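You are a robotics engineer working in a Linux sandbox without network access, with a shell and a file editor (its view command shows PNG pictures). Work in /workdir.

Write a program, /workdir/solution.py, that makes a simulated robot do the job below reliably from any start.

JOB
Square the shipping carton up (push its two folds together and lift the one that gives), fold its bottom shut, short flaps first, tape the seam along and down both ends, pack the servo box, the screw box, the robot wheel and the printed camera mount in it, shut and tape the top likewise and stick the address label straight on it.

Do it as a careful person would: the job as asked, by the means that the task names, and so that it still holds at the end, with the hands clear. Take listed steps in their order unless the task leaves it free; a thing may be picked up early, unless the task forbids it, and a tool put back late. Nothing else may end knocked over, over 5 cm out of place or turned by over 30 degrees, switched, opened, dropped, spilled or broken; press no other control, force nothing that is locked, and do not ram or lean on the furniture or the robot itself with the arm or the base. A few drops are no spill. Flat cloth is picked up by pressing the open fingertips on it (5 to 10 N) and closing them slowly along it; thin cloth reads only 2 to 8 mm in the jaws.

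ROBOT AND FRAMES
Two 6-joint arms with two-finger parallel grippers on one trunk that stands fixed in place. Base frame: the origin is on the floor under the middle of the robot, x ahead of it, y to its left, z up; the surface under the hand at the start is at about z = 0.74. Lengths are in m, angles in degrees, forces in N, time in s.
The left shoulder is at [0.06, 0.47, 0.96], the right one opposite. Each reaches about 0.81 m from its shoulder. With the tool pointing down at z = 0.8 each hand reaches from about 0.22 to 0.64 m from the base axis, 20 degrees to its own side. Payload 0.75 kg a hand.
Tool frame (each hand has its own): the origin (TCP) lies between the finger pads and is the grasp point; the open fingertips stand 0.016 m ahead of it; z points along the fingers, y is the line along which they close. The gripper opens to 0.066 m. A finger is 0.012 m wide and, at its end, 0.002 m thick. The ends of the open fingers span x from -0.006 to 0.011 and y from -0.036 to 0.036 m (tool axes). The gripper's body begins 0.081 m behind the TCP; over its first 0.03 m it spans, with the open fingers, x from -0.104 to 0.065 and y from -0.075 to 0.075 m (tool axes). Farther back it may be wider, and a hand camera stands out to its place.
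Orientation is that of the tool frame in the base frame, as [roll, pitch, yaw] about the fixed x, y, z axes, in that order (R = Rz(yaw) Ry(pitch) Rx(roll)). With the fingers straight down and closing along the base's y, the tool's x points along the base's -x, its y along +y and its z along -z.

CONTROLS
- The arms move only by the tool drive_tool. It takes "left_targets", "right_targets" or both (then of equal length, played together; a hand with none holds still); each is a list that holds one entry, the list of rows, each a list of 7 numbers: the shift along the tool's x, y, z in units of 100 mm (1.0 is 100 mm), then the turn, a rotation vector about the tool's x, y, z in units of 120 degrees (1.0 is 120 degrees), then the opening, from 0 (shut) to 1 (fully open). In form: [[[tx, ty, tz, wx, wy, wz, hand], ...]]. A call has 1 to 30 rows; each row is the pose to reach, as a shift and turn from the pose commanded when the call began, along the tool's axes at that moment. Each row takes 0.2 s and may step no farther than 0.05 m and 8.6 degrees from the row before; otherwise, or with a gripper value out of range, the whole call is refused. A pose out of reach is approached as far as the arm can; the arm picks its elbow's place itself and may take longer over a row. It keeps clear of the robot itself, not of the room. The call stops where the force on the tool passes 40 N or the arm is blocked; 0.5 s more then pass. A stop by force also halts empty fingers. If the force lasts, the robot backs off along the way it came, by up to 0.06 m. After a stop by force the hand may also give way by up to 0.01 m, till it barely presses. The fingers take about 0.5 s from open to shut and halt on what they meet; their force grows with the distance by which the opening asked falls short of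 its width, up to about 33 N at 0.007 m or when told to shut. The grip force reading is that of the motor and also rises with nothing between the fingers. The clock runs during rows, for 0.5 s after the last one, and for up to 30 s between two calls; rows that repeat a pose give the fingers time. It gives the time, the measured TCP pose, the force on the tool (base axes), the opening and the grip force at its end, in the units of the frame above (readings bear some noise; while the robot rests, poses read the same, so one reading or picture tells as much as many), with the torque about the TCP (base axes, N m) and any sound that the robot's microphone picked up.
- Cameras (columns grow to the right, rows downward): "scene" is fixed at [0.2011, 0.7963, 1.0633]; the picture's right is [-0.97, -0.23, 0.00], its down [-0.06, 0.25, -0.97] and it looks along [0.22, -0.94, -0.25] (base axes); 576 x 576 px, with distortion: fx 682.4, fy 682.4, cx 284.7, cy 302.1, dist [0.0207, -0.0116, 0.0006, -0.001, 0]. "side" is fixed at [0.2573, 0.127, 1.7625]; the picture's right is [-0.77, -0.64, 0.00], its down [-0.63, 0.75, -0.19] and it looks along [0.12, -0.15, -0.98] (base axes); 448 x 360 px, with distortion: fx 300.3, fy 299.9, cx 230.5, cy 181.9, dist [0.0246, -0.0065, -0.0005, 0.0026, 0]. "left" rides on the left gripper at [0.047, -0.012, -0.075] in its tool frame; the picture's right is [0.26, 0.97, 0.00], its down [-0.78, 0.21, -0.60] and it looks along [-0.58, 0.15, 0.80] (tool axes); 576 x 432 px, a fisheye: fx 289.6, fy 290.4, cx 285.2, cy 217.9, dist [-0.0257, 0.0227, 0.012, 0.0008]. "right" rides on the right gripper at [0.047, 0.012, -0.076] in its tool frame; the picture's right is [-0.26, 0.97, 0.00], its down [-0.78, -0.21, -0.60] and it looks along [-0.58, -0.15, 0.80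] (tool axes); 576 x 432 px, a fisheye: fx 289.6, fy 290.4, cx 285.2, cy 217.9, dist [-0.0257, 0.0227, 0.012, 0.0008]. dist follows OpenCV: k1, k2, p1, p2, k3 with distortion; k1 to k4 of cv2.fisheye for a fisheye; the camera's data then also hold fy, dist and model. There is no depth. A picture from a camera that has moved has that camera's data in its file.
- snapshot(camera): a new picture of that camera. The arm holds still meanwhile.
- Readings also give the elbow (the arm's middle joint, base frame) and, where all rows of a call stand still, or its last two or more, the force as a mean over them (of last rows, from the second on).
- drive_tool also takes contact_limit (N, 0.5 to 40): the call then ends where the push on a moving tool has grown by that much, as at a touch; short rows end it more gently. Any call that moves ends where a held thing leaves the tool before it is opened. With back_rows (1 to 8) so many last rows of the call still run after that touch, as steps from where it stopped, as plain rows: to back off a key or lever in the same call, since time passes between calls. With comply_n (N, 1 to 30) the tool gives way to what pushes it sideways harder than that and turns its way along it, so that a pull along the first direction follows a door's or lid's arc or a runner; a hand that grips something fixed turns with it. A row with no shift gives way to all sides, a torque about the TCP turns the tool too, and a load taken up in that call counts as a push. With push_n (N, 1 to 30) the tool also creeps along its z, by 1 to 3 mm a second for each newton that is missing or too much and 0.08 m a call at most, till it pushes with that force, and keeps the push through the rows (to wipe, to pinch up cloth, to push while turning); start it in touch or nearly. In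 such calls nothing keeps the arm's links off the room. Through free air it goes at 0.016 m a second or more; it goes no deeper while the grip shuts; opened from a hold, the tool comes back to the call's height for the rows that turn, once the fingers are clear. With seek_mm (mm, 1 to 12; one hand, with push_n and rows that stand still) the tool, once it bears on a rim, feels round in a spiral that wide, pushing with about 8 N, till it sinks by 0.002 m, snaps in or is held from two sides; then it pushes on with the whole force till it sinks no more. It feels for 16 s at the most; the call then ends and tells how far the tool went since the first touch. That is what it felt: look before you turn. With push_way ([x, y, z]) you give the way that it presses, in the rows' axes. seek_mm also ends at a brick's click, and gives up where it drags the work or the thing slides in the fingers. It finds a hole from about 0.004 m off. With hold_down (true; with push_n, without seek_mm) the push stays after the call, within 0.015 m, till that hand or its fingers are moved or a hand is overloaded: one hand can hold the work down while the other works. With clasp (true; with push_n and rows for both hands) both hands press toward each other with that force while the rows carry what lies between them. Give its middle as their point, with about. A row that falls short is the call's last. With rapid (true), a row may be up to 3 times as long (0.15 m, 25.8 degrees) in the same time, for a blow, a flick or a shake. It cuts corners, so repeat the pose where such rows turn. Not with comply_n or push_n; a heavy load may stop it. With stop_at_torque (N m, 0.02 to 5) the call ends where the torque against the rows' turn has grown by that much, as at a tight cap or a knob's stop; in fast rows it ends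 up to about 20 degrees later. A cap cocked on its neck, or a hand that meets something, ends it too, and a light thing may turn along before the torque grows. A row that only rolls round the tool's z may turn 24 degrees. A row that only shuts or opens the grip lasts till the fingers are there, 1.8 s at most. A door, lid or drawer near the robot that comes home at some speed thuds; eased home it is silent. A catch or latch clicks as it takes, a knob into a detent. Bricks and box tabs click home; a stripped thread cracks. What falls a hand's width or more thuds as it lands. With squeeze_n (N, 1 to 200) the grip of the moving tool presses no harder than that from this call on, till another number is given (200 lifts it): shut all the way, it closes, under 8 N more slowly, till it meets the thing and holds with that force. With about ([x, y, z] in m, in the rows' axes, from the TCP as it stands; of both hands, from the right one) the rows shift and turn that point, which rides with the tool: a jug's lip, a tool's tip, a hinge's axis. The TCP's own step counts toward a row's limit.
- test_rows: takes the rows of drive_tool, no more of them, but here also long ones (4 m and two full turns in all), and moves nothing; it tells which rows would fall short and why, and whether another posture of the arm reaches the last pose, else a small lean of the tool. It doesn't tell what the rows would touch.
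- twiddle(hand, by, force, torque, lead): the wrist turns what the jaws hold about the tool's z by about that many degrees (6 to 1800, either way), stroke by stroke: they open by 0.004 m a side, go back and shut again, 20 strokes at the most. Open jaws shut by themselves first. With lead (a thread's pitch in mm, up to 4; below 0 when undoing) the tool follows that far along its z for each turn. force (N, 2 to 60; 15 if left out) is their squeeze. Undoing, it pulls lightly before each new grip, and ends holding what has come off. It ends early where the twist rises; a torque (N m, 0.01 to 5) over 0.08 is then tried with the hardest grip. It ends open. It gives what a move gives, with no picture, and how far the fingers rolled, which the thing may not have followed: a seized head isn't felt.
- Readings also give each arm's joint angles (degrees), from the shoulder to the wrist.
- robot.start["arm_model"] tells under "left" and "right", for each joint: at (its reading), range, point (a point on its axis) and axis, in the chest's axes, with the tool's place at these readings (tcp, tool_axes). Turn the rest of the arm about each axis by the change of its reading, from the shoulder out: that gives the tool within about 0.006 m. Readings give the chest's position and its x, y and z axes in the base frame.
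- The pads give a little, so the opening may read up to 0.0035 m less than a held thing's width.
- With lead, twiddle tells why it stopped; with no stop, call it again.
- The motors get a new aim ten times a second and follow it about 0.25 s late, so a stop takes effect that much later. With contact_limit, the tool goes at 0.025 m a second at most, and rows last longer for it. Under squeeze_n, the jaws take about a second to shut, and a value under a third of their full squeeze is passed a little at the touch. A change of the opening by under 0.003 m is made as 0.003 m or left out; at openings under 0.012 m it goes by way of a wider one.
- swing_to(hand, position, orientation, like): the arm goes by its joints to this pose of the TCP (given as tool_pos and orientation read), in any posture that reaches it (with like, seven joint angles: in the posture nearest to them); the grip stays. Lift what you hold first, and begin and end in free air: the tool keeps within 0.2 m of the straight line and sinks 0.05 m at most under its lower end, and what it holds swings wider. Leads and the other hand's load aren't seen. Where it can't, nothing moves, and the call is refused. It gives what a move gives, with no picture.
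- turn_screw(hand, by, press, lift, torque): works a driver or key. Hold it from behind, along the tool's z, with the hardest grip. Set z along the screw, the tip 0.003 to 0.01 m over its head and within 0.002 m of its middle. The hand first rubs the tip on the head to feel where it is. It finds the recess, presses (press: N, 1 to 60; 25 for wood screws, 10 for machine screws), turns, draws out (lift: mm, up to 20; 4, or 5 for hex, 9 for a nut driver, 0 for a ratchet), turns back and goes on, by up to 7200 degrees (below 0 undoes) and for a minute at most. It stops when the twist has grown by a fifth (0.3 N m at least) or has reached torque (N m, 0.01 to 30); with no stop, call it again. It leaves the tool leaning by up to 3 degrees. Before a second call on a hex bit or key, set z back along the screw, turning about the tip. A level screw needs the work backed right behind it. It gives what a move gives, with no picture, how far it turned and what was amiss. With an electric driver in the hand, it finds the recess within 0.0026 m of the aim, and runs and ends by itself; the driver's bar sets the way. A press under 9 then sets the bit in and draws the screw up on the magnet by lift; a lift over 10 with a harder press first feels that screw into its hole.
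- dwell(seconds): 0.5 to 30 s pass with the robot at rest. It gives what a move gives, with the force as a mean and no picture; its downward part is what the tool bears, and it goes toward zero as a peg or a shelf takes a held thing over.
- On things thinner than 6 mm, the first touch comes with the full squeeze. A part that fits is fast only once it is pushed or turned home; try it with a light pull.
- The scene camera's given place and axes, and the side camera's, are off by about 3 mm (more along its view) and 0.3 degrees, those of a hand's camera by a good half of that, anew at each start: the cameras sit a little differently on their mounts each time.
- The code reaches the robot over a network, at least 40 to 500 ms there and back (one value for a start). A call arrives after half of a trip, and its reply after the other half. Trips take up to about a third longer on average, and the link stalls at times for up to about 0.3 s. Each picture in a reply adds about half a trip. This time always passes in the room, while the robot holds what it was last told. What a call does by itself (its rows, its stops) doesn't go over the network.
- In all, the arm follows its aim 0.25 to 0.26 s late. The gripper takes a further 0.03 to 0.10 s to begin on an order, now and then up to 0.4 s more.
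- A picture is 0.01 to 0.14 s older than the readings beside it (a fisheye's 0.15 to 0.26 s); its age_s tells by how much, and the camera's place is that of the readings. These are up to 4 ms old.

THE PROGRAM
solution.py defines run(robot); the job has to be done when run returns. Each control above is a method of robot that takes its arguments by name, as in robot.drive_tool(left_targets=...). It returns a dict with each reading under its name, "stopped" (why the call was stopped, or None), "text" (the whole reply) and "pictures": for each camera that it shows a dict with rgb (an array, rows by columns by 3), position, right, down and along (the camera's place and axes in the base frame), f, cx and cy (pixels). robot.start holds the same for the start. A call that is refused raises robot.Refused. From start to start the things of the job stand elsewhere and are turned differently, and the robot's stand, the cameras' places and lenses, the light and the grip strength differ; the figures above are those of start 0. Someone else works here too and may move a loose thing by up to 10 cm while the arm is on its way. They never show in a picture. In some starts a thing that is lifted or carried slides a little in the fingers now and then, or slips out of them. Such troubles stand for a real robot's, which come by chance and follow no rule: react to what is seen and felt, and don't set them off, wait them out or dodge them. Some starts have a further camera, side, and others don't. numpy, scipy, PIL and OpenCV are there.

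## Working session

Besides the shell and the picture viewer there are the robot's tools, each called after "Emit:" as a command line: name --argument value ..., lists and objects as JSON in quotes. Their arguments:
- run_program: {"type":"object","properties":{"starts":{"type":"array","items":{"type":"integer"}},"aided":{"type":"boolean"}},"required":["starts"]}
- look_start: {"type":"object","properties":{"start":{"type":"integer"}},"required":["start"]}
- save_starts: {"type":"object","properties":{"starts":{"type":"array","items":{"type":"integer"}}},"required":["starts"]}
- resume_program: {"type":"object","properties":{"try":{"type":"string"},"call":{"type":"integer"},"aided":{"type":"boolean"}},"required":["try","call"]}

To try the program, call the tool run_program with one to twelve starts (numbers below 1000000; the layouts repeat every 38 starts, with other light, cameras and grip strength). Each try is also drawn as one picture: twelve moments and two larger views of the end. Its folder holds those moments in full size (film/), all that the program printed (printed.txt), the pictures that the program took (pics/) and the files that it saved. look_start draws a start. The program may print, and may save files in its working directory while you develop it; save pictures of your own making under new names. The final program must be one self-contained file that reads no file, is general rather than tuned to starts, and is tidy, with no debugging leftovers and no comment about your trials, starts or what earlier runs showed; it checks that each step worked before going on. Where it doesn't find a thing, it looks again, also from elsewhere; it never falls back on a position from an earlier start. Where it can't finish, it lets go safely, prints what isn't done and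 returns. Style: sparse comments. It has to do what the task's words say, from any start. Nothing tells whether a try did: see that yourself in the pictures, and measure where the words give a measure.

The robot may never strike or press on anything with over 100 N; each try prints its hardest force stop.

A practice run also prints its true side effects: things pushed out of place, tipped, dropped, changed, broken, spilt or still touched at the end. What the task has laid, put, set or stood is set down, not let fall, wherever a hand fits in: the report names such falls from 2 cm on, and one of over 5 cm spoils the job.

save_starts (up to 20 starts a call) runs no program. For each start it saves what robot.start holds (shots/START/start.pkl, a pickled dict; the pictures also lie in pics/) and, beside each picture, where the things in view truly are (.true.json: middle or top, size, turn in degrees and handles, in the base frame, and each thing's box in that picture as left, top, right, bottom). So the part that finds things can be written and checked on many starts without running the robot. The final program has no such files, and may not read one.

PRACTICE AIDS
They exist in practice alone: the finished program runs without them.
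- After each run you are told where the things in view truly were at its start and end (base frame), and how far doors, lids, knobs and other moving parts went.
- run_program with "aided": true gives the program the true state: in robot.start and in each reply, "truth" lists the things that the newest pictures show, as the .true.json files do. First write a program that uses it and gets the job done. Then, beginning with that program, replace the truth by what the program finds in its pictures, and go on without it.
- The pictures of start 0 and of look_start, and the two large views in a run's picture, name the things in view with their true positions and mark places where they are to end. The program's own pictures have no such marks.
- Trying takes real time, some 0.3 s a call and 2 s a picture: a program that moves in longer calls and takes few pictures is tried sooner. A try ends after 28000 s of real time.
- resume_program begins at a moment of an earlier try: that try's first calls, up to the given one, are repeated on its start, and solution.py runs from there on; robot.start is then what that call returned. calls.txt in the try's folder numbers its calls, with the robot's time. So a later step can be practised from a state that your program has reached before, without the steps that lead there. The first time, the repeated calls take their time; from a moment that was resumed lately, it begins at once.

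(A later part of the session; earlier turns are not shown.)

```bash
cd /workdir && cat src/job2.py src/plan.py src/room.py
```

```text
    def body(self):
        if self.box is None:
            return solid(*self.flat, (0.366, 0.252, 0.01), WIDE / 2)
        near, far = 0.082 - FLAP * np.sin(np.radians(np.minimum(self.box[4::2], 0)))
        return solid(*self.box[:3], (0.222, near + far, 0.18), 0, (far - near) / 2)

    def obstacles(self, but=None):
        return self.fixtures() + self.loose(but) + [self.body()]

    def grade(self, arm, poses, opening, solids):
        """One where the arm is at ease in these poses and the hand well clear, below zero where they are impossible."""
        ease = arm.ease(poses) / 12
        return min(ease, clearance(hand_points(poses, opening), solids) / 0.012 - 0.2, 1) if ease > 0 else -1

    def plan_shift(self, arm, name, targets):
        """The grade, grip and target with which an item is moved best."""
        best, around_it = (-1, None, None), self.obstacles(name)
        for grasp in grasps(name):
            pose, lean = holding(self.items[name], grasp), abs(grasp[1] - 90) / 200 + 0.3 * (grasp[2] > 0.055)
            first = self.grade(arm, [hover(pose), pose], OPEN, around_it)
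            for k, target in enumerate(targets):
                if first - lean - k / 500 <= max(best[0], 0):
                    break
                pose = holding(target, grasp)
                second = self.grade(arm, [hover(pose), pose], grasp[2] + 0.012, around_it)
                best = max(best, (min(first, second) - lean - k / 500, grasp, target), key=lambda plan: plan[0])
        return best

    def search(self, name):
        for wide in (1.0, 1.3):
            place = find_item(self.watch(vec(*self.items[name][:2], TABLE), wide=wide), name, around(self.items[name], 0.2 * wide))
            if place is not None:
                break
        else:
            place = find_item(self.views(SURVEY + FARTHER), name, WHOLE_TOP)
        if place is None:
            raise Failed('the %s is not to be found' % name)
        self.items[name] = place
        self.rest(*self.arms)

    def descend(self, arm, pose):
        """Lowers the open hand over a thing; False, with the hand raised again, if a finger lands on it."""
        for by in (0.014, 0.006, 0):
            if not self.bot.move({arm: [hover(pose, by)]}, step=0.02) or arm.pose[0][2] > hover(pose, by)[0][2] + 0.009:
                self.bot.move({arm: [hover(pose, 0.06)]}, insist=1)
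                return False
        self.bot.settle(arm, within=0.003, tries=1)
        return True

    def pick(self, arm, name, grasp):
        """Looks again while it comes closer and lifts the item; False if that is not where it was or does not come along."""
        pose = holding(self.items[name], grasp)
        self.rest(self.other(arm))
        self.bot.travel({arm: [hover(pose), pose]}, self.height, OPEN)
        for _ in range(2):
            place = find_item([self.bot.look(arm)], name, around(self.items[name]))
            if place is None:
                self.search(name)
                return False
            change = place - self.items[name]
            change[2] = 0 if name == 'robot wheel' else wrap(change[2], 180)
            self.items[name] = self.items[name] + change
            pose = holding(self.items[name], grasp)
            if norm(change * (1, 1, 0.001)) > 0.02 or arm.ease([hover(pose), pose]) < 1:
                return False
            self.bot.move({arm: [hover(pose, 0.04)]})
            self.bot.settle(arm)
        if not self.descend(arm, pose):
            return False
        self.bot.grip(arm, 0, squeeze_n=10)
        if not 0.015 < arm.gap < 0.062:
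            self.release(arm, pose, OPEN)
            return False
        arm.carry(arm.gap, pose)
        self.bot.move({arm: [moved(pose, 0.04 * Z)]}, step=0.02)
        return True

    def open(self, arm, more=0.016):
        arm.carry()
        self.bot.grip(arm, min(arm.gap + more, OPEN), squeeze_n=200)

    def release(self, arm, pose, more=0.016):
        arm.carry()
        self.bot.move({arm: [pose]}, step=0.02)
        self.open(arm, more)
        self.bot.move({arm: [moved(pose, 0.03 * Z), moved(pose, 0.08 * Z)]}, step=0.03)

    def put_down(self, arm, pose, height):
        self.bot.travel({arm: [moved(pose, 0.02 * Z), pose]}, height)
        self.bot.settle(arm)
        self.release(arm, pose)

    def shift(self, arm, name, grasp, target):
        """Moves an item to another place on the table; False if it has to be tried again."""
        if not self.pick(arm, name, grasp):
            return False
        pose = holding(target, grasp)
        way = np.linspace(arm.goal[0], pose[0], 12) * (1, 1, 0) + (TABLE + 0.04) * Z
        clear = clearance(way, self.fixtures()[1:] + [self.body()] * (self.box is not None)) > 0.1
        self.put_down(arm, pose, 0.82 if clear else self.height)
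        self.items[name] = target
        return True

    def nudge(self, name):
        """Pushes an item that no hand can take to where one can."""
        place, solids, plans = self.items[name], self.obstacles(name), []
        spot = vec(*place[:2], TABLE + 0.009)
        for way in map(heading, range(0, 360, 20)):
            end = spot + 0.06 * way
            there = np.r_[end[:2], place[2]]
            if clearance(np.array([(spot + end) / 2, end]), solids) < 0.03 or end[0] < self.front + 0.04 or end[1] > self.end - 0.04:
                continue
            gain = 0.1 * self.handy(name, there) + 0.05 * self.graspable(self.right, name, there, solids) - norm(end[:2] - self.dock)
            for arm, dip in itertools.product(self.arms, (75, 60, 48, 38)):
                azimuth = bearing(spot - shoulder(arm.side))
                back = 0.05 + max(0, -way @ heading(azimuth)) * 0.035 * cos(dip) / sin(dip)
                path = [edge_on(tip, azimuth, dip, azimuth - 90 * arm.side) for tip in (spot - back * way, spot, end - 0.03 * way)]
                grade = self.grade(arm, [moved(path[0], k * Z) for k in (0.06, 0.03)] + path, 0, solids)
                plans += [(min(grade, 0.7) / 4 + gain, arm, path)] * int(grade > 0.2)
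        if not plans:
            raise Failed('the %s is out of reach' % name)
        _, arm, path = max(plans, key=lambda plan: plan[0])
        self.rest(self.other(arm))
        self.bot.travel({arm: [moved(path[0], 0.04 * Z)] + path}, self.height, 0)
        self.bot.settle(arm)
        self.bot.move({arm: [moved(path[0], 0.015 * Z)]}, step=0.012)
        if arm.short[2] > -0.009:
            self.bot.move({arm: path + [moved(path[-1], 0.06 * Z)]}, step=0.012)
        self.search(name)

    def standing_room(self):
        return solid(*self.site, (0.25, 0.22, 0.18))

    def graspable(self, arm, name, place, solids):
        return any(self.grade(arm, [hover(pose), pose], OPEN, solids) > 0.4
                   for grasp in grasps(name) for pose in [holding(place, grasp)])

    def handy(self, name, place):
        """Whether the left hand can still fetch an item from a place when the carton stands."""
        return self.graspable(self.left, name, place, self.fixtures() + [self.standing_room()])

    def make_room(self, goal, way):
        """Moves the items that lie where the carton or the hands have to go."""
        lean = self.opening(goal, 0.6)
        low = near_fold(goal, *lean)
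        ring = [self.site[:2] + r * heading(k)[:2] for r in (0.08, 0.15) for k in range(0, 360, 12)]
        busy = np.concatenate(
            [flat_print(place) for place in way[1:] + [goal] * (len(way) > 1)]
            + [footprint(*(goal + (self.site - goal) * t), 0.24, 0.26) for t in (0.3, 0.6)]
            + [hand_points([low, moved(low, -0.03 * heading(goal[2]))], 0) - 0.015 * Z, np.c_[ring, np.full(len(ring), TABLE)]])
        spare = np.concatenate([busy, flat_print(self.flat), footprint(*self.dock, 0, 0.1, 0.1)])
        for _ in range(14):
            names = [name for name, place in self.items.items() if clearance(busy, [solid(*place, ITEMS[name][1])]) < 0.015
                     or clearance(vec(*place[:2], TABLE)[None], [self.body()]) < 0.01 or not self.handy(name, place)]
            if not names:
                return
            for arms, avoid in ((self.arms, spare), ([self.right], flat_print(self.flat))):
                plans = [(*self.plan_shift(arm, name, self.parking(arm, name, avoid)), arm, name) for arm in arms for name in names]
                grade, grasp, target, arm, name = max(plans, key=lambda plan: min(plan[0], 0.3) + plan[0] / 100 + plan[3].side / 20 * (plan[0] > 0))
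                if grade > 0:
                    self.shift(arm, name, grasp, target)
                    break
            else:
                self.nudge(names[0])
        raise Failed('the items could not be moved out of the way')

    def parking(self, arm, name, spare):
        """Free places for an item, the roomiest and nearest first, each with several turns."""
        others, spots = self.fixtures() + self.loose(name) + [self.standing_room()], []
        for p in grid((self.front + 0.05, 0.6), (-0.1, self.end - 0.045), 0.02).reshape(-1, 3):
            room = min(clearance(p[None], others) - 0.035, np.linalg.norm(spare - p, axis=1).min() - 0.04)
            far, left = (norm((p - shoulder(side))[:2]) for side in (arm.side, LEFT))
            if room > 0.012 and 0.22 < min(far, left) and max(far - 0.04, left) < 0.6:
                spots.append((0.2 * norm(p[:2] - self.items[name][:2]) + max(0, far - 0.52, left - 0.52) - min(room, 0.04), *p[:2]))
        places = (vec(x, y, yaw) for _, x, y in sorted(spots)[:30] for yaw in range(0, 360, 30))
        free = (place for place in places if clearance(spare, [solid(*place, ITEMS[name][1])]) > 0.022 and self.handy(name, place))
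        return list(itertools.islice(free, 48))

    def see_flat(self, guess):
        centre = vec(guess[0], guess[1], TABLE) + WIDE / 2 * heading(guess[2])
        for wide in (1.1, 1.3):
            shots = self.watch(centre, wide=wide)
            fit = best_fit(shots, lying, (guess, spot_flat(shots)), PLACE)
            if fit.share > 0.6:
                self.tube = np.r_[fit.x, 0]
                return
        raise Failed('the flat carton is not to be seen')

    def plan_drag(self, goal):
        """The flat carton's way and the hands' paths. One hand alone either slides it by its middle or turns it by its end."""
        def room(place):
            return min(clearance(flat_print(place), self.fixtures()), 0.02)

        def press(arm, way, spots):
            paths = (pressing(arm.side, way, spot, dip) for dip in (88, 78, 70, 62) for spot in spots)
            return next((path for path in paths if self.grade(arm, [moved(path[0], 0.06 * Z)] + path[::3], OPEN, self.fixtures()) > 0.7), None)

        shares, change = np.linspace(0, 1, 7), goal - self.flat
        way = max(([self.flat + change * (t, t, t ** lead) for t in shares] for lead in (1, 2, 0.5)), key=lambda way: min(map(room, way[2:])))
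        paths = {self.left: press(self.left, way, ((-0.06, 0), (-0.06, -0.05), (-0.07, -0.08))),
                 self.right: press(self.right, way, ((0.21, 0), (0.19, -0.04), (0.19, 0.04)))}
        if None not in paths.values():
            return way, paths
        plans, middle, end = [], ((0.075, 0), (0.1, 0), (0.13, 0)), ((0.24, 0), (0.22, 0))
        for part, spots in ((change * (1, 1, 0), middle), (change * (1, 0, 0), middle), (change * (0, 0, 1), end)):
            way = list(itertools.takewhile(lambda place: room(place) > min(0.008, room(self.flat) - 0.002), (self.flat + part * t for t in shares)))
            path = len(way) > 1 and press(self.right, way, spots)
            plans += [(way, {self.right: path})] * bool(path)
        if not plans:
            raise Failed('the flat carton is out of reach')
        return min(plans, key=lambda plan: norm((plan[0][-1] - goal) * (1, 1, 0.003)))

    def drag(self, paths):
        """Presses on the flat carton and slides it."""
        if self.left not in paths:
            self.rest(self.left)
        self.bot.travel({arm: [moved(path[0], 0.02 * Z)] + path for arm, path in paths.items()}, self.height, OPEN)
        self.bot.move({arm: [path[0], (None, None, None, -8 * Z)] + [(*pose, None, 4 * unit(pose[0] - before[0]) - 8 * Z)
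                                                                    for before, pose in zip(path, path[1:])]
                       for arm, path in paths.items()}, step=0.012, spin=4, insist=2)
        self.bot.settle(*paths, within=0.005, tries=1)
        self.bot.move({arm: [(*arm.pose, None, FREE), moved(arm.pose, 0.05 * Z)] for arm in paths}, step=0.025, insist=1)

    def lay_out(self):
        """Makes room and brings the flat carton to where both hands can open it."""
        for _ in range(7):
            before, goal = self.flat, self.choose_flat()
            way, paths = ([goal], None) if (goal == before).all() else self.plan_drag(goal)
            self.make_room(goal, way)
            self.see_flat(before)
            if norm((self.flat - before) * (1, 1, 0.003)) < 0.02:
                if paths:
                    self.drag(paths)
                    self.see_flat(way[-1])
                if norm((self.flat - goal) * (1, 1, 0.003)) < 0.02 and self.opening(self.flat, 0.6):
                    return
        raise Failed('the flat carton could not be brought within reach')


# ----------------------------------------------------------------- planning

def grasps(name):
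    """Turn against the item, dip and width of each grip on two opposite sides."""
    colour, size = ITEMS[name]
    turns = range(0, 360, 30) if colour == 'orange' else (90, 270) if colour == 'yellow' else (0, 180, 90, 270)
    return [(k, dip, size[0] if k % 180 else size[1]) for k in turns for dip in (90, 78, 66, 54, 42, 102, 114)
            if size[0] < 0.06 or k % 180 == 0]


def holding(place, grasp):
    return vec(place[0], place[1], TABLE + 0.021), pointing(place[2] + grasp[0], grasp[1])


def hover(pose, by=0.1):
    return pose[0] + by * unit(Z - pose[1][:, 2]), pose[1]


def moved(pose, by):
    return (pose[0] + by, *pose[1:])


def edge_on(tip, azimuth, dip, across=None):
    """Shut fingers with the flat of their tip ahead, the camera towards the robot."""
    return by_tip(tip, frame(slant(heading(azimuth), dip), x=heading(wrap(azimuth + 90, 180) + 180 if across is None else across)))


def by_pad(spot, azimuth, dip, gap):
    """Open fingers, one over the other, with the end of the lower one's pad at a spot."""
    p, R = edge_on(spot, azimuth, dip)
    return p + R[:, 1] * np.sign(R[2, 1]) * gap / 2, R, gap


def near_fold(place, skew, dip=55, raised=0.0):
    """The left hand at the fold that stays down; raised turns that fold up about the front wall's other end."""
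    tip = vec(place[0], place[1], TABLE + 0.001) + heading(place[2]) * (LONG / 2 - 0.003 - LONG * cos(raised)) + Z * LONG * sin(raised)
    return edge_on(tip, place[2] + skew, 55 + (dip - 55) * raised / 50)


def far_fold(place, square):
    """The right hand with the edge of its tip in the fold that rises."""
    tip = vec(place[0], place[1], TABLE + 0.0077) + heading(place[2]) * (LONG / 2 + 0.003 + WIDE * cos(square))
    return edge_on(tip + Z * (WIDE - 0.017) * sin(square), place[2] + 180, 70)


def stand_path(start, end, depth, along, dip):
    """The left hand on the upper flap while the tube turns from its front wall onto the end that is depth from its middle."""
    path = []
    for t in np.linspace(0, 1, 10):
        x, y, yaw = start[:3] + (end - start[:3]) * t
        u, tip = heading(yaw), 90 * t
        centre = vec(x, y, TABLE + 0.0785 * cos(tip) + depth * sin(tip))
        path.append((centre + turn(u, 90 - tip) @ (along * u + 0.0769 * heading(yaw + 90) + 0.115 * Z),
                     turn(u, min(90 - tip, 72)) @ pointing(yaw, dip)))
    return path


def standing_up(arm, start, end, depth):
    return max((stand_path(start, end, depth, *grip) for grip in ((-0.04, 50), (-0.055, 50), (-0.055, 42), (-0.055, 57), (-0.06, 35))),
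               key=lambda path: min(arm.ease(path), 14))


def pressing(side, places, spot, dip):
    """An open hand on one spot of the flat carton at each of its places."""
    tips = [vec(x, y, TABLE + 0.009) + turn(Z, yaw) @ vec(*spot, 0) for x, y, yaw in places]
    azimuth = bearing(tips[0] + tips[-1] - 2 * shoulder(side)) - (places[0][2] + places[-1][2]) / 2
    return [by_tip(tip, pointing(azimuth + place[2], dip)) for tip, place in zip(tips, places)]


def on_label(end, yaw, dip, skew):
    """The left hand on the faces of the label's end, which slopes down by dip."""
    R = turn(heading(yaw + 90), dip) @ frame(heading(yaw + skew), x=heading(yaw + skew - 90))
    return by_tip(end + 0.013 * slant(heading(yaw), dip), R)


SLOTS = {'servo box': (-0.03, 1), 'screw box': (-0.025, -1), 'robot wheel': (0.045, -1), 'camera mount': (0.035, 1)}
ROUND_ABOUT = 'robot wheel', 'camera mount'


# ---------------------------------------------------------------- clearance

def solid(x, y, yaw, size, ahead=0.0, aside=0.0, above=0.0):
    """An upright cuboid on or over the table: its centre, axes and half size."""
    axes = turn(Z, yaw)
    return vec(x, y, TABLE) + axes @ vec(ahead, aside, above + size[2] / 2), axes, vec(*size) / 2


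def clearance(points, solids):
    return min((np.linalg.norm(np.maximum(np.abs((points - centre) @ axes) - half, 0), axis=1).min()
                for centre, axes, half in solids), default=1.0)


def hand_points(poses, opening):
    fingers = [(x, s * (opening / 2 + out), z) for s in (1, -1) for x in (-0.006, 0.008)
               for out, z in ((0.002, TIP), (0.008, -0.01), (0.016, -0.035), (0.026, -0.06))]
    rail = [(x, y, z) for x in (-0.03, 0.022) for y in (-0.075, -0.04, 0, 0.04, 0.075) for z in (-0.081, -0.105)]
    bracket = [(x, y, z) for y in (-0.021, 0.021) for x, z in ((-0.065, -0.085), (-0.104, -0.098), (-0.104, -0.135))]
    camera = [(0.065, y, z) for y in (-0.025, 0.025) for z in (-0.078, -0.11)]
    own = np.array(fingers + rail + bracket + camera)
    return np.concatenate([pose[0] + own @ pose[1].T for pose in poses])


def footprint(x, y, yaw, length, width, ahead=0.0):
    u, w = np.meshgrid(np.linspace(-0.5, 0.5, 13) * length + ahead, np.linspace(-0.5, 0.5, 9) * width)
    return vec(x, y, TABLE + 0.005) + np.outer(u, heading(yaw)) + np.outer(w, heading(yaw + 90))


def flat_print(place):
    return footprint(*place, 0.366, 0.252, WIDE / 2)


def by_tip(tip, R):
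    return tip - TIP * R[:, 2], R
```

```bash
cd /workdir && cat src/job3.py src/job4.py
```

```text
class Job(Bench):
    def see_box(self, *guesses):
        """Place, squareness and flaps of the standing carton."""
        for wide in (1.15, 1.4):
            shots = self.watch(vec(*guesses[0][:2], TABLE + self.depth + 0.04), wide=wide)
            fit = fit_box(shots, self.depth, guesses)
            if fit.share > 0.55:
                self.box = fit.x
                return shots
        raise Failed('the carton is not to be seen')

    def see_carton(self):
        """Looks whether the carton lies or stands, where both may be, and how."""
        if self.tube is None:
            return self.see_box(self.box, self.flaps(90, 90, 90, 90), self.flaps(53, 89, 53, 89), self.flaps(0, 80, 0, 80),
                                *(self.box + by * np.eye(8)[2] for by in (-40, 40, -85, 85)))
        places = [place[:3] for place in (self.tube, self.box) if place is not None]
        for wide in (1.2, 1.45):
            shots = self.watch(vec(*np.mean(places, 0)[:2], TABLE + 0.06 * len(places)), wide=wide)
            squares = (85, 2, 40) if self.depth is None else (88,)
            fit = tube = best_fit(shots, lambda *x: lying(*x, 90 * self.taped), [np.r_[place, k] for place in places for k in squares], np.r_[PLACE, 15])
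            if self.box is not None:
                box = fit_box(shots, self.depth, [np.r_[place, self.box[3:]] for place in places[::-1]])
                fit = max(tube, box, key=lambda fit: fit.share)
            if fit.share > 0.6:
                self.tube, self.box = (fit.x, None) if fit is tube else (None, fit.x)
                return shots
        raise Failed('the carton is not to be seen')

    def bend(self, place, squeeze, higher):
        """Pushes the two folds together, lifts the right one and bends the walls past square, so that they stay."""
        def push(square, force):
            self.bot.move({left: [(*low, None, 0.5 * force * u)], right: [(*moved(far_fold(place, square), lift), None, -force * u)]},
                          step=0.012, insist=2)

        left, right, u = self.left, self.right, heading(place[2])
        lean = self.opening(place[:3], 0.3) or (0, 45)
        out = unit(flat(vec(*place[:2], 0) - shoulder(LEFT)))
        brace, first = u - 0.6 * out * (out @ u), place[3] * (place[3] > 10)
        low, rising = near_fold(place, *lean), [near_fold(place, *lean, raised) for raised in (5, 10, 18, 26, 34, 42, 50)]
        starts = {left: moved(low, -0.013 * u), right: moved(far_fold(place, first), 0.013 * u)}
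        self.bot.travel({left: [moved(starts[left], 0.015 * Z), low] + rising,
                         right: [moved(starts[right], 0.01 * Z), far_fold(place, 45), far_fold(place, 86)]}, self.height, 0)
        self.bot.settle(left, right)
        self.bot.move({left: [moved(starts[left], -0.005 * Z)], right: [moved(starts[right], -0.0117 * Z * (not first))]}, step=0.007)
        level = np.clip([arm.pose[0][2] - starts[arm][0][2] for arm in self.arms], -0.012, (0.005, -0.003))
        low, lift = moved(low, (level[0] - 0.001) * Z), (level[1] + 0.0077 + higher) * Z * (not first)
        self.bot.move({right: [moved(starts[right], lift - 0.004 * u)]})
        self.bot.settle(right, within=0.0006, tries=3)
        for force in (0, 4, 8):
            push(first, force)
        if not first:
            for square, force in [(0, 12), (3.5, 12)] + [(7.5, force) for force in np.arange(12, squeeze + 1, 3.5)]:
                push(square, force)
        for square in (10, 14, 19, 25, 32, 40, 50, 62, 74, 86):
            if square > first:
                push(square, np.interp(square, (10, 35, 86), (12 if first else squeeze, 10, 8)))
            span = norm(right.pose[0] + TIP * right.pose[1][:, 2] - left.pose[0] - TIP * left.pose[1][:, 2])
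            if square == 32 and not first and span > 0.359:
                for square in (20, 10, 0):
                    push(square, 6)
                break
        else:
            self.bot.move({left: [(*moved(pose, 0.003 * u), None, 8 * brace) for pose in rising]}, step=0.012, insist=2)
            self.bot.wait(6)
            self.bot.move({left: [(*pose, None, 2 * brace) for pose in rising[::-1] + [moved(low, 0.004 * Z)]]}, step=0.015, insist=2)
        self.bot.move({arm: [(None, None, None, FREE), moved(arm.goal, way + 0.02 * Z), moved(arm.goal, way + 0.08 * Z)]
                       for arm, way in ((left, -0.03 * u), (right, 0.05 * u * (square > 40) + 0.005 * u))}, step=0.015, insist=2)

    def square_up(self):
        for squeeze, higher in ((22.5, 0), (22.5, 0.001), (26, 0), (26, -0.001), (26, 0.002)):
            if self.tube[3] < 10:
                self.lay_out()
            if self.tube[3] < 76:
                place, self.tube = self.tube, np.r_[self.flat, 85]
                self.bend(place, squeeze, higher)
                self.see_carton()
        if self.tube[3] < 76:
            raise Failed('the carton does not stay square')

    def stand(self, depth):
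        """Takes the lying carton by its upper flap and stands it with that end up."""
        if self.box is not None:
            return
        arm, u = self.left, heading(self.tube[2])
        path = standing_up(arm, self.tube + np.r_[(WIDE * cos(self.tube[3]) * u)[:2], 0, 0], self.site, depth)
        before = moved(path[0], -0.042 * heading(self.tube[2] + 90))
        self.rest(self.right)
        self.bot.travel({arm: [moved(before, 0.03 * Z), before] + path}, 1.0, 0.045)
        self.bot.move({arm: [before]})
        self.bot.settle(arm)
        self.bot.move({arm: [path[0]]}, step=0.02)
        self.bot.grip(arm, 0, squeeze_n=200)
        self.depth, self.box = depth, np.r_[self.site, 90, 0, 0, 0, 0]
        arm.carry(CARD)
        self.bot.move({arm: [moved(pose, 0.01 * Z) for pose in path[1:]] + path[-1:]}, step=0.02, insist=1)
        self.bot.settle(arm, within=0.005, tries=1)
        self.open(arm, 0.042)
        self.bot.move({arm: [hover(path[-1], 0.06)]}, step=0.03)
        self.see_carton()
        if self.box is None:
            raise Failed('the carton did not come to stand')

    def rim(self):
        """The middle of the carton's upper end, the way along its seam and the way across."""
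        x, y, yaw = self.box[:3]
        return vec(x, y, TABLE + self.depth + TALL / 2), heading(yaw), heading(yaw + 90)

    def flaps(self, *angles):
        return np.r_[self.box[:4], angles]

    def follow(self, paths, step):
        """Goes from pose to pose, correcting on the way; gives up where a hand is held up."""
        for poses in zip(*paths.values()):
            self.bot.move({arm: [pose] for arm, pose in zip(paths, poses)}, step=step, insist=1)
            if min(arm.short[2] for arm in paths) < -0.03:
                return
            for arm in paths:
                arm.correct(0.5)

    def astride(self, arm, spots):
        """A hand's way down over a short flap and on through spots (inward from the hinge, height, dip, gap, force)."""
        def at(steep, inward, height, dip, gap, force=0.0):
            spot = top - (LONG / 2 - inward + abs(aside * cos(self.box[3]))) * way + height * Z - (0.01 + aside) * w
            return (*by_pad(spot, bearing(way), min(dip, steep), gap), force * unit(height * way - inward * Z))

        (top, u, w), flap = self.rim(), min(self.box[6 + arm.side], 0)
        way, aside = u * arm.side, np.clip((90 - self.box[3]) * 0.002, -0.024, 0.024) * arm.side
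        spots = [(0.072 * sin(flap) - 0.02, height, *spots[0][2:]) for height in (0.1, 0.072 * cos(flap) - 0.016)] + spots
        return max(([at(steep, *spot) for spot in spots] for steep in (68, 62, 56, 50)), key=lambda poses: min(arm.ease(poses), 8))

    def centre(self):
        """Clasps the open carton by its end walls and slides it back to the site, if it has strayed."""
        def carried(pose, t):
            R = turn(Z, t * by)
            return top + t * shift + R @ (pose[0] - top), R @ pose[1], pose[2], R @ pose[3]

        top, by, shift = self.rim()[0], self.site[2] - self.box[2], flat(self.site - self.box[:3])
        if abs(by) < 14 and norm(shift) < 0.028:
            return
        if abs(by) > 40:
            return self.turn_box(self.site[2])
        ways = {arm: self.astride(arm, [(-0.014, 0, 55, OPEN), (-0.003, -0.016, 55, OPEN), (-0.003, -0.016, 55, OPEN, -4)]) for arm in self.arms}
        paths = {arm: way + [carried(way[-1], t) for t in (0.3, 0.6, 0.85, 1)] + [carried(pose, 1) for pose in way[-2::-1]] for arm, way in ways.items()}
        self.bot.travel(paths, self.height, OPEN)
        self.bot.settle(*self.arms, within=0.003, tries=1)
        self.follow({arm: path[1:-4] for arm, path in paths.items()}, 0.014)
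        self.bot.move({arm: path[-4:] for arm, path in paths.items()}, step=0.02, insist=1)
        self.see_box(np.r_[self.site, self.box[3:]], self.box)

    def fold_short(self, arm):
        """One hand pushes a short flap in and the other backs the opposite wall, off the middle by as much as squares the carton."""
        self.centre()
        other = self.other(arm)
        folding = self.astride(arm, [(-0.006, 0.056, 68, 0.044), (0.004, 0.055, 68, 0.044, 1), (0.013, 0.053, 68, 0.044, 2), (0.022, 0.049, 68, 0.044, 3),
                                     (0.032, 0.041, 66, 0.044, 3), (0.041, 0.027, 58, 0.04, 4), (0.045, 0.01, 50, 0.028, 4),
                                     (0.043, -0.01, 45, 0.015, 4), (0.038, -0.024, 45, 0.015, 4), (0.03, 0.03, 48, 0.015), (-0.01, 0.1, 55, 0.015)])
        backing = self.astride(other, [(-0.012, 0, 55, OPEN), (-0.002, -0.014, 55, OPEN)])
        self.bot.travel({arm: folding, other: backing}, self.height, 0.044)
        self.bot.settle(arm, other, within=0.003, tries=1)
        self.follow({arm: folding[:2] + folding[1:3], other: backing}, 0.015)
        self.follow({arm: folding[3:-2]}, 0.012)
        self.bot.wait(3)
        self.bot.move({arm: folding[-2:], other: backing[-2::-2]}, step=0.025, insist=1)
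        self.see_flap(6 + arm.side, 66)

    def crease(self, end, gap):
        """Pinches a short flap against its wall, so that it stays level."""
        def at(opening, height=-0.024):
            tip = top + end * u * (0.108 - min(opening, 0.03) / 2) + height * Z + 0.0016 * (90 - dip) * w
            return (*by_tip(tip, pointing(self.box[2] + 90, dip)), opening)

        arm, (top, u, w) = self.right, self.rim()
        for dip in (90, 82, 74, 66):
            if arm.ease([at(OPEN, 0.1), at(OPEN)]) > 8:
                break
        self.bot.travel({arm: [at(OPEN, 0.1), at(OPEN)]}, self.height, OPEN)
        self.bot.move({arm: [at(OPEN, 0.035)]})
        self.bot.settle(arm, within=0.003, tries=1)
        self.bot.move({arm: [(*at(OPEN), -3 * Z)]}, step=0.015)
        self.bot.move({arm: [at(opening) for opening in (0.045, 0.045, 0.03, 0.03, 0.02, 0.02, gap, gap)]}, insist=4)
        self.bot.wait(3)
        self.bot.move({arm: [(*at(0.03), FREE), at(OPEN), at(OPEN), at(OPEN, 0.03), at(OPEN, 0.1)]}, step=0.03, insist=4)

    def at_long(self, arm, skew, inward, height, force=0.0):
        """The left hand at the near flap, the right hand at the far one, with the inner finger at a place from the hinge."""
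        top, u, w = self.rim()
        way, azimuth = w * arm.side, bearing(u * arm.side) + skew * arm.side
        finger = top - (0.08 - inward) * way + (height + 0.004) * Z + np.interp(inward, (0.005, 0.025), (0.026, 0.004)) * u * arm.side
        return (*by_tip(finger - 0.033 * heading(azimuth + 90), pointing(azimuth, 50 - 5 * arm.side)), OPEN, force * unit(height * way - inward * Z))

    def bend_long(self, arm, starts, arc, leave, backing):
        """One hand turns a long flap along an arc (angle, radius, torque) while the other keeps the carton from following."""
        def path(hand, spots):
            spots = [(starts[hand], 0.11), (starts[hand], 0.05), *spots]
            return max(([self.at_long(hand, skew, *spot) for spot in spots] for skew in (0, 8, 16, 24, 32)), key=lambda poses: min(hand.ease(poses), 8))

        other = self.other(arm)
        turning = path(arm, [(r * sin(a), r * cos(a), torque / r) for a, r, torque in arc] + leave)
        backing = path(other, backing)
        self.bot.travel({arm: turning, other: backing}, self.height, OPEN)
        self.bot.move({arm: turning[1:2], other: backing[1:2]}, step=0.03)
        self.bot.settle(arm, other, within=0.003)
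        self.follow({other: backing[2:]}, 0.015)
        self.follow({arm: turning[2:-len(leave)]}, 0.015)
        self.bot.wait(6)
        self.bot.move({arm: turning[-len(leave):], other: backing[:0:-1]}, step=0.02, insist=1)
        self.bot.move({other: backing[:1]})

    def fold_long(self, arm):
        """The backing hand bears low on its flap, or on the wall if that flap is folded."""
        arc = ((-25, 0.054, 0), (-10, 0.052, 0.1), (5, 0.052, 0.15), (18, 0.052, 0.22), (30, 0.05, 0.33), (42, 0.048, 0.42), (55, 0.045, 0.44),
               (68, 0.042, 0.38), (82, 0.04, 0.4), (92, 0.04, 0.5))
        self.centre()
        flaps = dict(zip(self.arms, self.box[4::2]))
        self.bend_long(arm, {hand: min(-0.02, -0.015 + 0.075 * sin(flap)) for hand, flap in flaps.items()},
                       [point for point in arc if point[0] > min(flaps[arm], 0) - 5], [(0.04, 0.03), (0.025, 0.06), (0, 0.11)],
                       [(-0.018, 0), (-0.015, -0.018), (-0.004, -0.018)] if flaps[self.other(arm)] > 30 else [(-0.01, 0.042), (0.003, 0.028)])
        self.see_flap(5 - arm.side, 53)

    def spread(self):
        """Bends the long flaps outwards, so that a hand fits between them."""
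        for more, arm in itertools.product((0, 8, 16), self.arms[::-1]):
            if self.box[5 - arm.side] > -22:
                self.centre()
                flaps = dict(zip(self.arms, self.box[4::2]))
                arc = ((5, 0.055, 0), (-8, 0.055, -0.15), (-22, 0.054, -0.25), (-36, 0.052, -0.33), (-48, 0.05, -0.36), (-57 - more, 0.048, -0.36))
                low = flaps[self.other(arm)] - 6
                self.bend_long(arm, {hand: 0.02 + 0.075 * sin(flap) for hand, flap in flaps.items()}, arc, [(-0.02, 0.05), (-0.01, 0.11)],
                               [(0.027 * sin(low) + 0.01, 0.027 * cos(low)), (0.027 * sin(low), 0.027 * cos(low), -2)])
                self.see_flap(5 - arm.side, -32)
        if max(self.box[4::2]) > -15:
            raise Failed('the long flaps do not stay spread')
        self.centre()

    def see_flap(self, index, angle):
        """Looks at the carton after one of its flaps was to be turned to an angle."""
        self.see_box(np.where(np.arange(8) == index, angle, self.box), self.box)

    def fold(self):
        """Folds the upper end shut, short flaps first."""
        for gap, enough in ((0.012, 88), (0.012, 88), (0.009, 87), (0.009, 85), (0.009, 80)):
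            if min(self.box[5::2]) > enough:
                break
            for arm in self.arms:
                if self.box[6 + arm.side] < 55:
                    self.fold_short(arm)
            if min(self.box[5::2]) > 55:
                self.rest(self.left)
                for end, flap in zip((1, -1), self.box[5::2]):
                    if flap <= enough:
                        self.crease(end, gap)
                self.see_box(self.flaps(self.box[4], 89, self.box[6], 89), self.box)
        else:
            raise Failed('the short flaps do not stay down')
        for arm in [self.left] * 3 + [self.right] * 3:
            if self.box[5 - arm.side] < 38:
                self.fold_long(arm)
        if min(self.box[4::2]) < 38:
            raise Failed('the long flaps do not stay folded')
```

```bash
cd /workdir && cat src/job5.py src/job6.py
```

```text
    def straddle(self, height=0.0, push=FREE):
        """The open left hand with a finger on each long flap."""
        top, u, w = self.rim()
        return (*by_tip(top - 0.062 * u + (height + 0.008) * Z, pointing(self.box[2], 50)), OPEN, push)

    def hold_shut(self):
        arm = self.left
        self.bot.travel({arm: [self.straddle(0.08), self.straddle()]}, self.height, OPEN)
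        self.bot.move({arm: [self.straddle(0.055)]})
        self.bot.settle(arm)
        self.bot.move({arm: [self.straddle(0.03, -4 * Z), self.straddle(0.01, -12 * Z), self.straddle(0, -16 * Z)]}, step=0.01, insist=2)

    def gun_arc(self, place, rises):
        """The right hand on the handle while the gun leans by so many degrees on its nose."""
        centre, axes = gun_frame(*place)
        spots = [centre + axes @ GUN_GRIP + 0.23 * ((1 - cos(rise)) * axes[:, 0] / 2 + sin(rise) * Z) for rise in rises]
        arcs = ([(p, pointing(place[2] + skew, dip, 180 * (axes[2, 2] < 0))) for p in spots] for skew in (0, 16, -16) for dip in (75, 90, 105))
        return max(arcs, key=lambda arc: min(self.right.ease(arc), 3))

    def lift_gun(self, place):
        """Lifts the gun by the end of its handle and lets it swing into line with the hand; False if the grip misses."""
        arm = self.right
        pose, *arc = self.gun_arc(place, (0, 15, 30, 45, 60, 75))
        self.bot.move({arm: [(*hover(pose, 0.05), 0.05)]})
        self.bot.settle(arm)
        if not self.descend(arm, pose):
            return False
        self.bot.grip(arm, 0, squeeze_n=200)
        if not 0.012 < arm.gap < 0.028:
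            self.release(arm, pose, OPEN)
            return False
        self.astray = True
        arm.carry(arm.gap)
        hanging = arc[-1][0] + 0.04 * Z, frame(-Z, y=pose[1][:, 1])
        self.bot.move({arm: [(*point, None, 2 * Z) for point in arc] + [moved(arc[-1], 0.04 * Z), hanging]}, step=0.025, insist=1)
        for squeeze in (20, 12, 8, 200):
            self.bot.grip(arm, 0, squeeze_n=squeeze)
        arm.carry(arm.gap, pose, ROLLER, 3.0)
        self.bot.move({arm: [(None, None, None, FREE)]})
        return True

    def take_gun(self):
        arm = self.right
        for _ in range(4):
            (pose,) = self.gun_arc(self.gun, [0])
            self.bot.travel({arm: [moved(hover(pose, 0.16), 0.04 * heading(self.gun[2])), pose]}, self.height, OPEN)
            before, found = self.gun, find_gun([self.bot.look(arm)], around(self.gun, 0.14))
            if found is None:
                found = find_gun(self.views(zip(OVER_GUN), [arm]))
            self.gun = before if found is None else found
            if found is not None and norm((found - before) * (1, 1, 0.002)) < 0.04 and self.lift_gun(found):
                return
        self.astray = True
        raise Failed('the tape gun could not be taken')

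    def lay_gun(self):
        arm = self.right
        arc = self.gun_arc(self.gun, (80, 68, 56, 44, 32, 20, 10, 4, 0))
        self.bot.travel({arm: [moved(arc[0], 0.03 * Z)] + arc}, 1.06)
        arm.carry(arm.width)
        self.bot.move({arm: arc}, step=0.02, insist=1)
        self.release(arm, arc[-1], 0.03)
        self.astray = False

    def topple(self, place):
        """Rolls the gun by its handle from its edge onto a side, where there is room onto its plate."""
        arm, (centre, axes), plans = self.right, gun_frame(*place), []
        spot = centre + axes @ GUN_GRIP
        spot[2] = max(spot[2], TABLE + 0.023)
        for side, about, dip in itertools.product((-1, 1), (0, 180), (75, 88)):
            way = side * axes[:, 2]
            edge, rolls = flat(spot) + 0.027 * way + TABLE * Z, [turn(np.cross(Z, way), k) for k in (0, 12, 24, 36, 48)]
            path = [(edge + R @ (spot - edge), R @ pointing(place[2], dip) @ turn(Z, about)) for R in rolls]
            room = clearance(footprint(*(centre + 0.08 * way)[:2], place[2], 0.3, 0.1), [self.body()])
            plans.append((min(self.grade(arm, [hover(path[0])] + path, OPEN, [self.body()]), room / 0.01, 0.6) - 0.1 * side, path))
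        path = max(plans, key=lambda plan: plan[0])[1]
        self.bot.travel({arm: [hover(path[0])] + path}, self.height, OPEN)
        self.bot.move({arm: [hover(path[0], 0.04)]})
        self.bot.settle(arm)
        if self.descend(arm, path[0]):
            self.bot.grip(arm, 0, squeeze_n=200)
            self.bot.move({arm: path[1:] + [(None, None, OPEN)] * 3}, step=0.01, insist=2)
            away = moved(path[-1], -0.05 * path[-1][1][:, 2])
            self.bot.move({arm: [away, moved(away, 0.06 * Z)]}, step=0.015, insist=1)

    def retrieve_gun(self):
        """Finds the gun where it fell and lays it back where it was taken."""
        self.rest(self.left)
        for _ in range(5):
            place = find_fallen(self.views(zip(OVER_GUN), [self.right]))
            if place is None:
                break
            place[2] = self.gun[2] + wrap(place[2] - self.gun[2])
            if place[3] % 180:
                self.topple(place)
            elif place[3] == 0 and norm((place[:3] - self.gun) * (1, 1, 0.002)) < 0.035:
                self.gun, self.astray = place[:3], False
                return
            else:
                arc = self.gun_arc(place, (0, 45, 75))
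                self.bot.travel({self.right: [hover(arc[0])] + arc}, self.height, OPEN)
                if self.lift_gun(place):
                    return self.lay_gun()
        raise Failed('the tape gun could not be picked up again')

    def rolling(self, along, height, lean, play=0.0, push=FREE):
        """The right hand with the gun's roller at a place by the seam; play is how far its nose has yielded upwards in the grip."""
        top, u, w = self.rim()
        nose = self.right.nose + play * Y
        R = frame(slant(-u, lean), x=-w) @ spun(np.cross(unit(nose), unit(ROLLER)))
        return top + along * u + (height + 0.003) * Z - R @ nose, R, 0, push

    def see_roller(self, along=None):
        """Finds with the left camera how far the gun has swung aside; along is where its roller bears on the seam."""
        arm, (top, u, w), shot = self.right, self.rim(), self.bot.look(self.left)
        p, R = arm.pose
        centre = p + R @ arm.nose
        if along is not None:
            centre = top + along * u + 0.015 * Z + (centre - top) @ w * w
        up, k = unit(np.cross(centre - shot.eye, w)), np.arange(-90, 91) / 1000
        tape = shot.at(shot.colour('tape'), shot.project(centre + k[:, None, None] * w + k[95:125, None] * up))
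        bands = np.convolve(tape.mean(1), np.ones(55), 'same') / 48
        if bands.max() > 0.4:
            arm.nose = arm.nose + X * k[bands > bands.max() - 0.02].mean() / (R[:, 0] @ w)
        return bands.max() > 0.4

    def tape(self):
        """Tapes from the middle of the seam to its right end and down the wall, and cuts."""
        def roll(*where, step=0.012):
            self.bot.move({self.left: [self.straddle(0, hold)], arm: [moved(self.rolling(*where), aside * w)]}, step=step, insist=1)
            heard.append(self.bot.heard)

        def steer():
            return np.clip(aside + 0.7 * (arm.short @ w - aside), -0.02, 0.02)

        arm, (top, u, w), hold, aside, heard = self.right, self.rim(), -16 * Z, 0.0, []
        self.bot.travel({arm: [self.rolling(0.02, 0.07, 42), self.rolling(0, 0, 33, 0.034), self.rolling(0.122, -0.04, 4)]}, 1.15)
        for height in (0.04, 0.026):
            if not self.see_roller():
                raise Failed('the tape gun is not to be seen')
            roll(-0.024, height, 40, step=0.03)
            self.bot.settle(arm)
        self.see_roller()
        roll(-0.024, 0.012, 40)
        for along, lean in ((-0.022, 34), (-0.008, 34), (0.01, 35), (0.03, 35), (0.05, 34), (0.07, 29), (0.086, 21), (0.098, 12)):
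            roll(along, 0.012, lean, 0.034, 1.5 * u - 4.5 * Z)
            self.see_roller(along)
            aside = steer()
        hold = hold + 4 * u
        roll(0.108, 0.012, 5, 0, 2 * u)
        for out, low in ((0.128, -0.014), (0.136, -0.022)):
            roll(out, 0.01, 4, 0, 2 * u)
            wall, aside = 0.12, steer()
            roll(out + max(0, arm.short @ u), low, 3)
            for height in np.linspace(low, -0.039, 4):
                roll(wall, height, 3, 0, -6.5 * u)
                wall, aside = np.clip(wall - arm.short @ u, 0.106, 0.13), steer()
            if arm.short[2] > -0.006:
                break
        aside = 0.0
        roll(0.138, -0.045, 8, -0.02)
        roll(0.14, -0.038, 50, -0.02, step=0.03)
        self.bot.settle(arm)
        for out, lean, force in ((0.008, 51, 0), (0.002, 52, 4), (0, 53, 6), (0, 56, 6), (-0.003, 52, 8), (-0.003, 48, 8), (-0.005, 55, 9), (-0.005, 60, 9)):
            roll(wall + out, -0.038, lean, -0.02, -force * u)
            if 'snap' in heard[-1]:
                break
        roll(0.16, -0.025, 54, -0.02, step=0.02)
        self.bot.move({self.left: [self.straddle(), self.straddle(0.08)]}, step=0.02, insist=1)

    def see_tape(self):
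        """Whether the left and the right half of the seam are taped, each with its tail down the wall."""
        shots = self.see_box(self.flaps(90, 90, 90, 90), self.flaps(53, 90, 53, 90))
        if min(self.box[4::2]) < 62:
            return False, False
        top, u, w = self.rim()
        self.bot.travel({arm: [(top - 0.09 * way - 0.17 * slant(way, 38), pointing(bearing(way), 52))]
                         for arm, way in ((self.left, u), (self.right, -u))}, self.height, OPEN)
        shots += [self.bot.look(arm) for arm in self.arms]
        return [least_tape(shots, top + 0.003 * Z, end * u, w) > 0.12 for end in (-1, 1)]

    def seal(self):
        """Tapes one half of the seam, turns the carton round and tapes the other."""
        for attempt in range(6):
            left, right = self.see_tape() if attempt or min(self.box[4::2]) > 62 else (False, False)
            if left and right:
                self.taped = True
                return
            self.turn_box(-93, right)
            self.hold_shut()
            self.take_gun()
            self.tape()
            self.lay_gun()
        raise Failed('the seam could not be taped')

    def cage(self, by, shift):
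        """Paths on which the open hands, each astride one of two opposite upright edges, turn the carton and shift it."""
        def path(arm, corner, dip, follow):
            poses, home = [], 120 if arm is self.left else -100
            for out, up, t in [(0.014, 0.06, 0), (0.014, 0, 0)] + [(0.001, 0, t) for t in np.linspace(0, 1, 7)] + [(0.014, 0, 1), (0.014, 0.06, 1)]:
                yaw = self.box[2] + by * t
                away = yaw + corner
                tip = top + t * shift + turn(Z, yaw) @ (np.sign(heading(corner)) * (0.1085, 0.0785, 0)) + (out - 0.033) * heading(away)
                lean = away + np.clip((1 - follow) * wrap(home - away), -32, 32)
                poses.append(by_tip(tip + (up - 0.035) * Z, frame(slant(-heading(lean), dip), y=heading(away - 90))))
            return poses

        top, plans = self.rim()[0], []
        for corner in (45, 135, 225, 315):
            if abs(wrap(self.box[2] + by / 2 + corner - 120)) < 65:
                best = {arm: max(((self.grade(arm, poses, OPEN, self.fixtures()), poses) for dip in dips for follow in (1, 0.6, 0.2)
                                  for poses in [path(arm, corner + 90 - 90 * arm.side, dip, follow)]), key=lambda plan: plan[0])
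                        for arm, dips in ((self.left, (55, 63, 47)), (self.right, (68, 76, 60)))}
                plans.append((min(grade for grade, _ in best.values()), {arm: poses for arm, (_, poses) in best.items()}))
        return max(plans, key=lambda plan: plan[0])

    def turn_box(self, yaw, about=False):
        """Turns the standing carton to a direction, or by half a turn more, and brings it back to the site."""
        for _ in range(8):
            by, shift = yaw - 180 * about - self.box[2], flat(self.site - self.box[:3])
            if abs(by) < 6 and norm(shift) < 0.022:
                self.box[2] += 180 * about
                return
            for strokes in (1, 2, 3, 4):
                grade, paths = self.cage(by / strokes, shift)
                if grade > 0.6 and abs(by) < 100 * strokes:
                    break
            self.bot.travel(paths, self.height, OPEN)
            self.bot.settle(*self.arms, within=0.004, tries=1)
            self.bot.move({arm: path[1:3] for arm, path in paths.items()}, step=0.015, insist=1)
            self.follow({arm: path[3:-2] for arm, path in paths.items()}, 0.014)
            self.bot.move({arm: path[-2:] for arm, path in paths.items()}, step=0.02, insist=1)
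            guess = self.box + np.r_[shift[:2], by / strokes, np.zeros(5)]
            self.see_box(guess, (guess + self.box) / 2, self.box)
        raise Failed('the carton could not be turned')

    def tip_over(self):
        """Clasps the end walls by their upper near corners and lays the carton on its far wall, the open end towards the robot."""
        def at(arm, spot, force, out=0.0):
            way = u * arm.side
            return (*by_pad(spot - (0.108 + out) * way, bearing(way), 55, OPEN), force * way)

        if self.tube is not None:
            return
        self.turn_box(-83)
        top, u, w = self.rim()
        corner = top - 0.06 * w - 0.016 * Z
        edge = flat(top) + (self.front + 0.025 + 0.105 * abs(u[0]) - top[0]) / w[0] * w + TABLE * Z
        reach = math.hypot(0.138, corner[2] - TABLE)
        arc = [edge + (reach + 0.004) * Z] + [edge + reach * (sin(a) * w + cos(a) * Z) for a in (6, 16, 26, 36, 44, 50)]
        lifted = corner + 0.02 * Z
        self.bot.travel({arm: [at(arm, corner + 0.04 * Z, 0, 0.02)] + [at(arm, spot, 0) for spot in [corner] + arc] for arm in self.arms}, self.height, OPEN)
        self.bot.move({arm: [at(arm, corner, 0, 0.015)] for arm in self.arms})
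        self.bot.settle(*self.arms)
        self.tube = np.r_[(edge + (ON_FLAPS + 0.015) * w)[:2], self.box[2], 90]
        self.bot.move({arm: [at(arm, corner, force) for force in (0, 3, 6)] for arm in self.arms}, step=0.008)
        for _ in range(3):
            for spot in [lifted] + arc:
                if not self.bot.move({arm: [at(arm, spot, 6)] for arm in self.arms}, step=0.01) or max(arm.short[2] for arm in self.arms) < -0.011:
                    lifted = vec(*spot[:2], arc[0][2] + 0.008)  # its lower edge came down too far out
                    break
            else:
                break
        self.bot.move({arm: [at(arm, arc[-1], 0), at(arm, arc[-1], 0, 0.02), at(arm, arc[-1] + 0.06 * Z, 0, 0.025)] for arm in self.arms}, step=0.015)
        self.see_carton()
        if self.tube is None:
            raise Failed('the carton did not tip over')

    def stowing(self, name, height=0.0):
        """The right hand with an item over its place in the carton, leaning so that it keeps off the flaps."""
        (top, u, w), (along, side) = self.rim(), SLOTS[name]
        end = np.sign(along)
        R = turn(w, -6 * end) @ turn(u, 13 * side) @ pointing(bearing(-end * u), 90)
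        along = np.interp(height, (0.035, 0.05), (along, end * min(abs(along), 0.03)))
        return flat(top) + along * u + 0.032 * side * w + (TABLE + 0.038 + height) * Z, R

    def lower(self, name):
        """Brings the held item down into the carton; False if something is in the way."""
        arm = self.right
        for height in (0.09, 0.075, 0.062, 0.05, 0.035, 0.018, 0):
            self.bot.move({arm: [self.stowing(name, height)]}, step=0.02)
            if arm.pose[0][2] > self.stowing(name, height)[0][2] + 0.012:
                return False
            self.bot.settle(arm, within=0.003, tries=int(height in (0.09, 0.035)))
        return True

    def upright_grip(self, name, place):
        """The grade of the right hand's best grip from straight above, across the item's narrow side, and that grip."""
        solids = self.obstacles(name)
        grips = [grasp for grasp in grasps(name) if grasp[1] == 90 and (grasp[0] % 180 == 0 or name in ROUND_ABOUT)]
        return max((self.grade(self.right, [holding(place, grasp), hover(holding(place, grasp))], OPEN, solids), grasp)
                   for grasp in grips)

    def convey(self, name):
        """Brings an item to the dock, within the right hand's reach, or first clears the dock."""
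        spots = [np.r_[self.dock + (dx, dy), yaw] for dy in (0, -0.015, 0.015) for dx in (0, 0.03, 0.06) for yaw in range(0, 360, 30)]
        spots = [spot for spot in spots if clearance(footprint(*spot, *ITEMS[name][1][:2]), self.obstacles(name)) > 0.01]
        grades = [self.upright_grip(name, spot)[0] for spot in spots]
        spots = [spot for spot, grade in zip(spots, grades) if grade > max(0.6 * max(grades), 0.1)]
        if not spots:
            name = min(self.items, key=lambda other: norm(self.items[other][:2] - self.dock) + (other == name))
            spots = self.parking(self.left, name, footprint(*self.dock, 0, 0.2, 0.1))
        grade, grasp, target, arm = max(((*self.plan_shift(arm, name, spots), arm) for arm in self.arms), key=lambda plan: plan[0])
        if grade <= 0:
            return self.nudge(name)
        self.shift(arm, name, grasp, target)

    def stow(self, name):
        arm, (grade, grasp) = self.right, self.upright_grip(name, self.items[name])
        if grade <= 0 or not self.pick(arm, name, grasp):
            return
        self.bot.travel({arm: [self.stowing(name, 0.16), self.stowing(name)]}, self.height)
        if self.lower(name):
            self.open(arm, 0.013)
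        above = arm.pose[0][2] - self.stowing(name)[0][2]
        self.bot.move({arm: [self.stowing(name, height) for height in (0.035, 0.05, 0.16) if height > above]}, step=0.025, insist=1)
        if arm.width:
            self.put_down(arm, arm.origin, self.height)
        self.see_box(self.box)

    def stowed(self, name):
        """Whether an item shows on the carton's floor, seen from straight above."""
        self.rest(self.left)
        self.bot.travel({self.right: [self.stowing(name, 0.2)]}, self.height, OPEN)
        place, score = spot_item([self.bot.look(self.right)], name, around(self.box, 0.11))
        top, u, w = self.rim()
        return score > 0.15 and (np.abs((place - top)[:2] @ np.c_[u, w][:2]) < (LONG / 2, WIDE / 2)).all()

    def pack(self, name):
        for _ in range(6):
            self.spread()
            if self.stowed(name):
                del self.items[name]
                return
            if self.upright_grip(name, self.items[name])[0] < 0.3:
                self.convey(name)
                self.see_box(self.box)
            self.stow(name)
        raise Failed('the %s could not be packed' % name)
```

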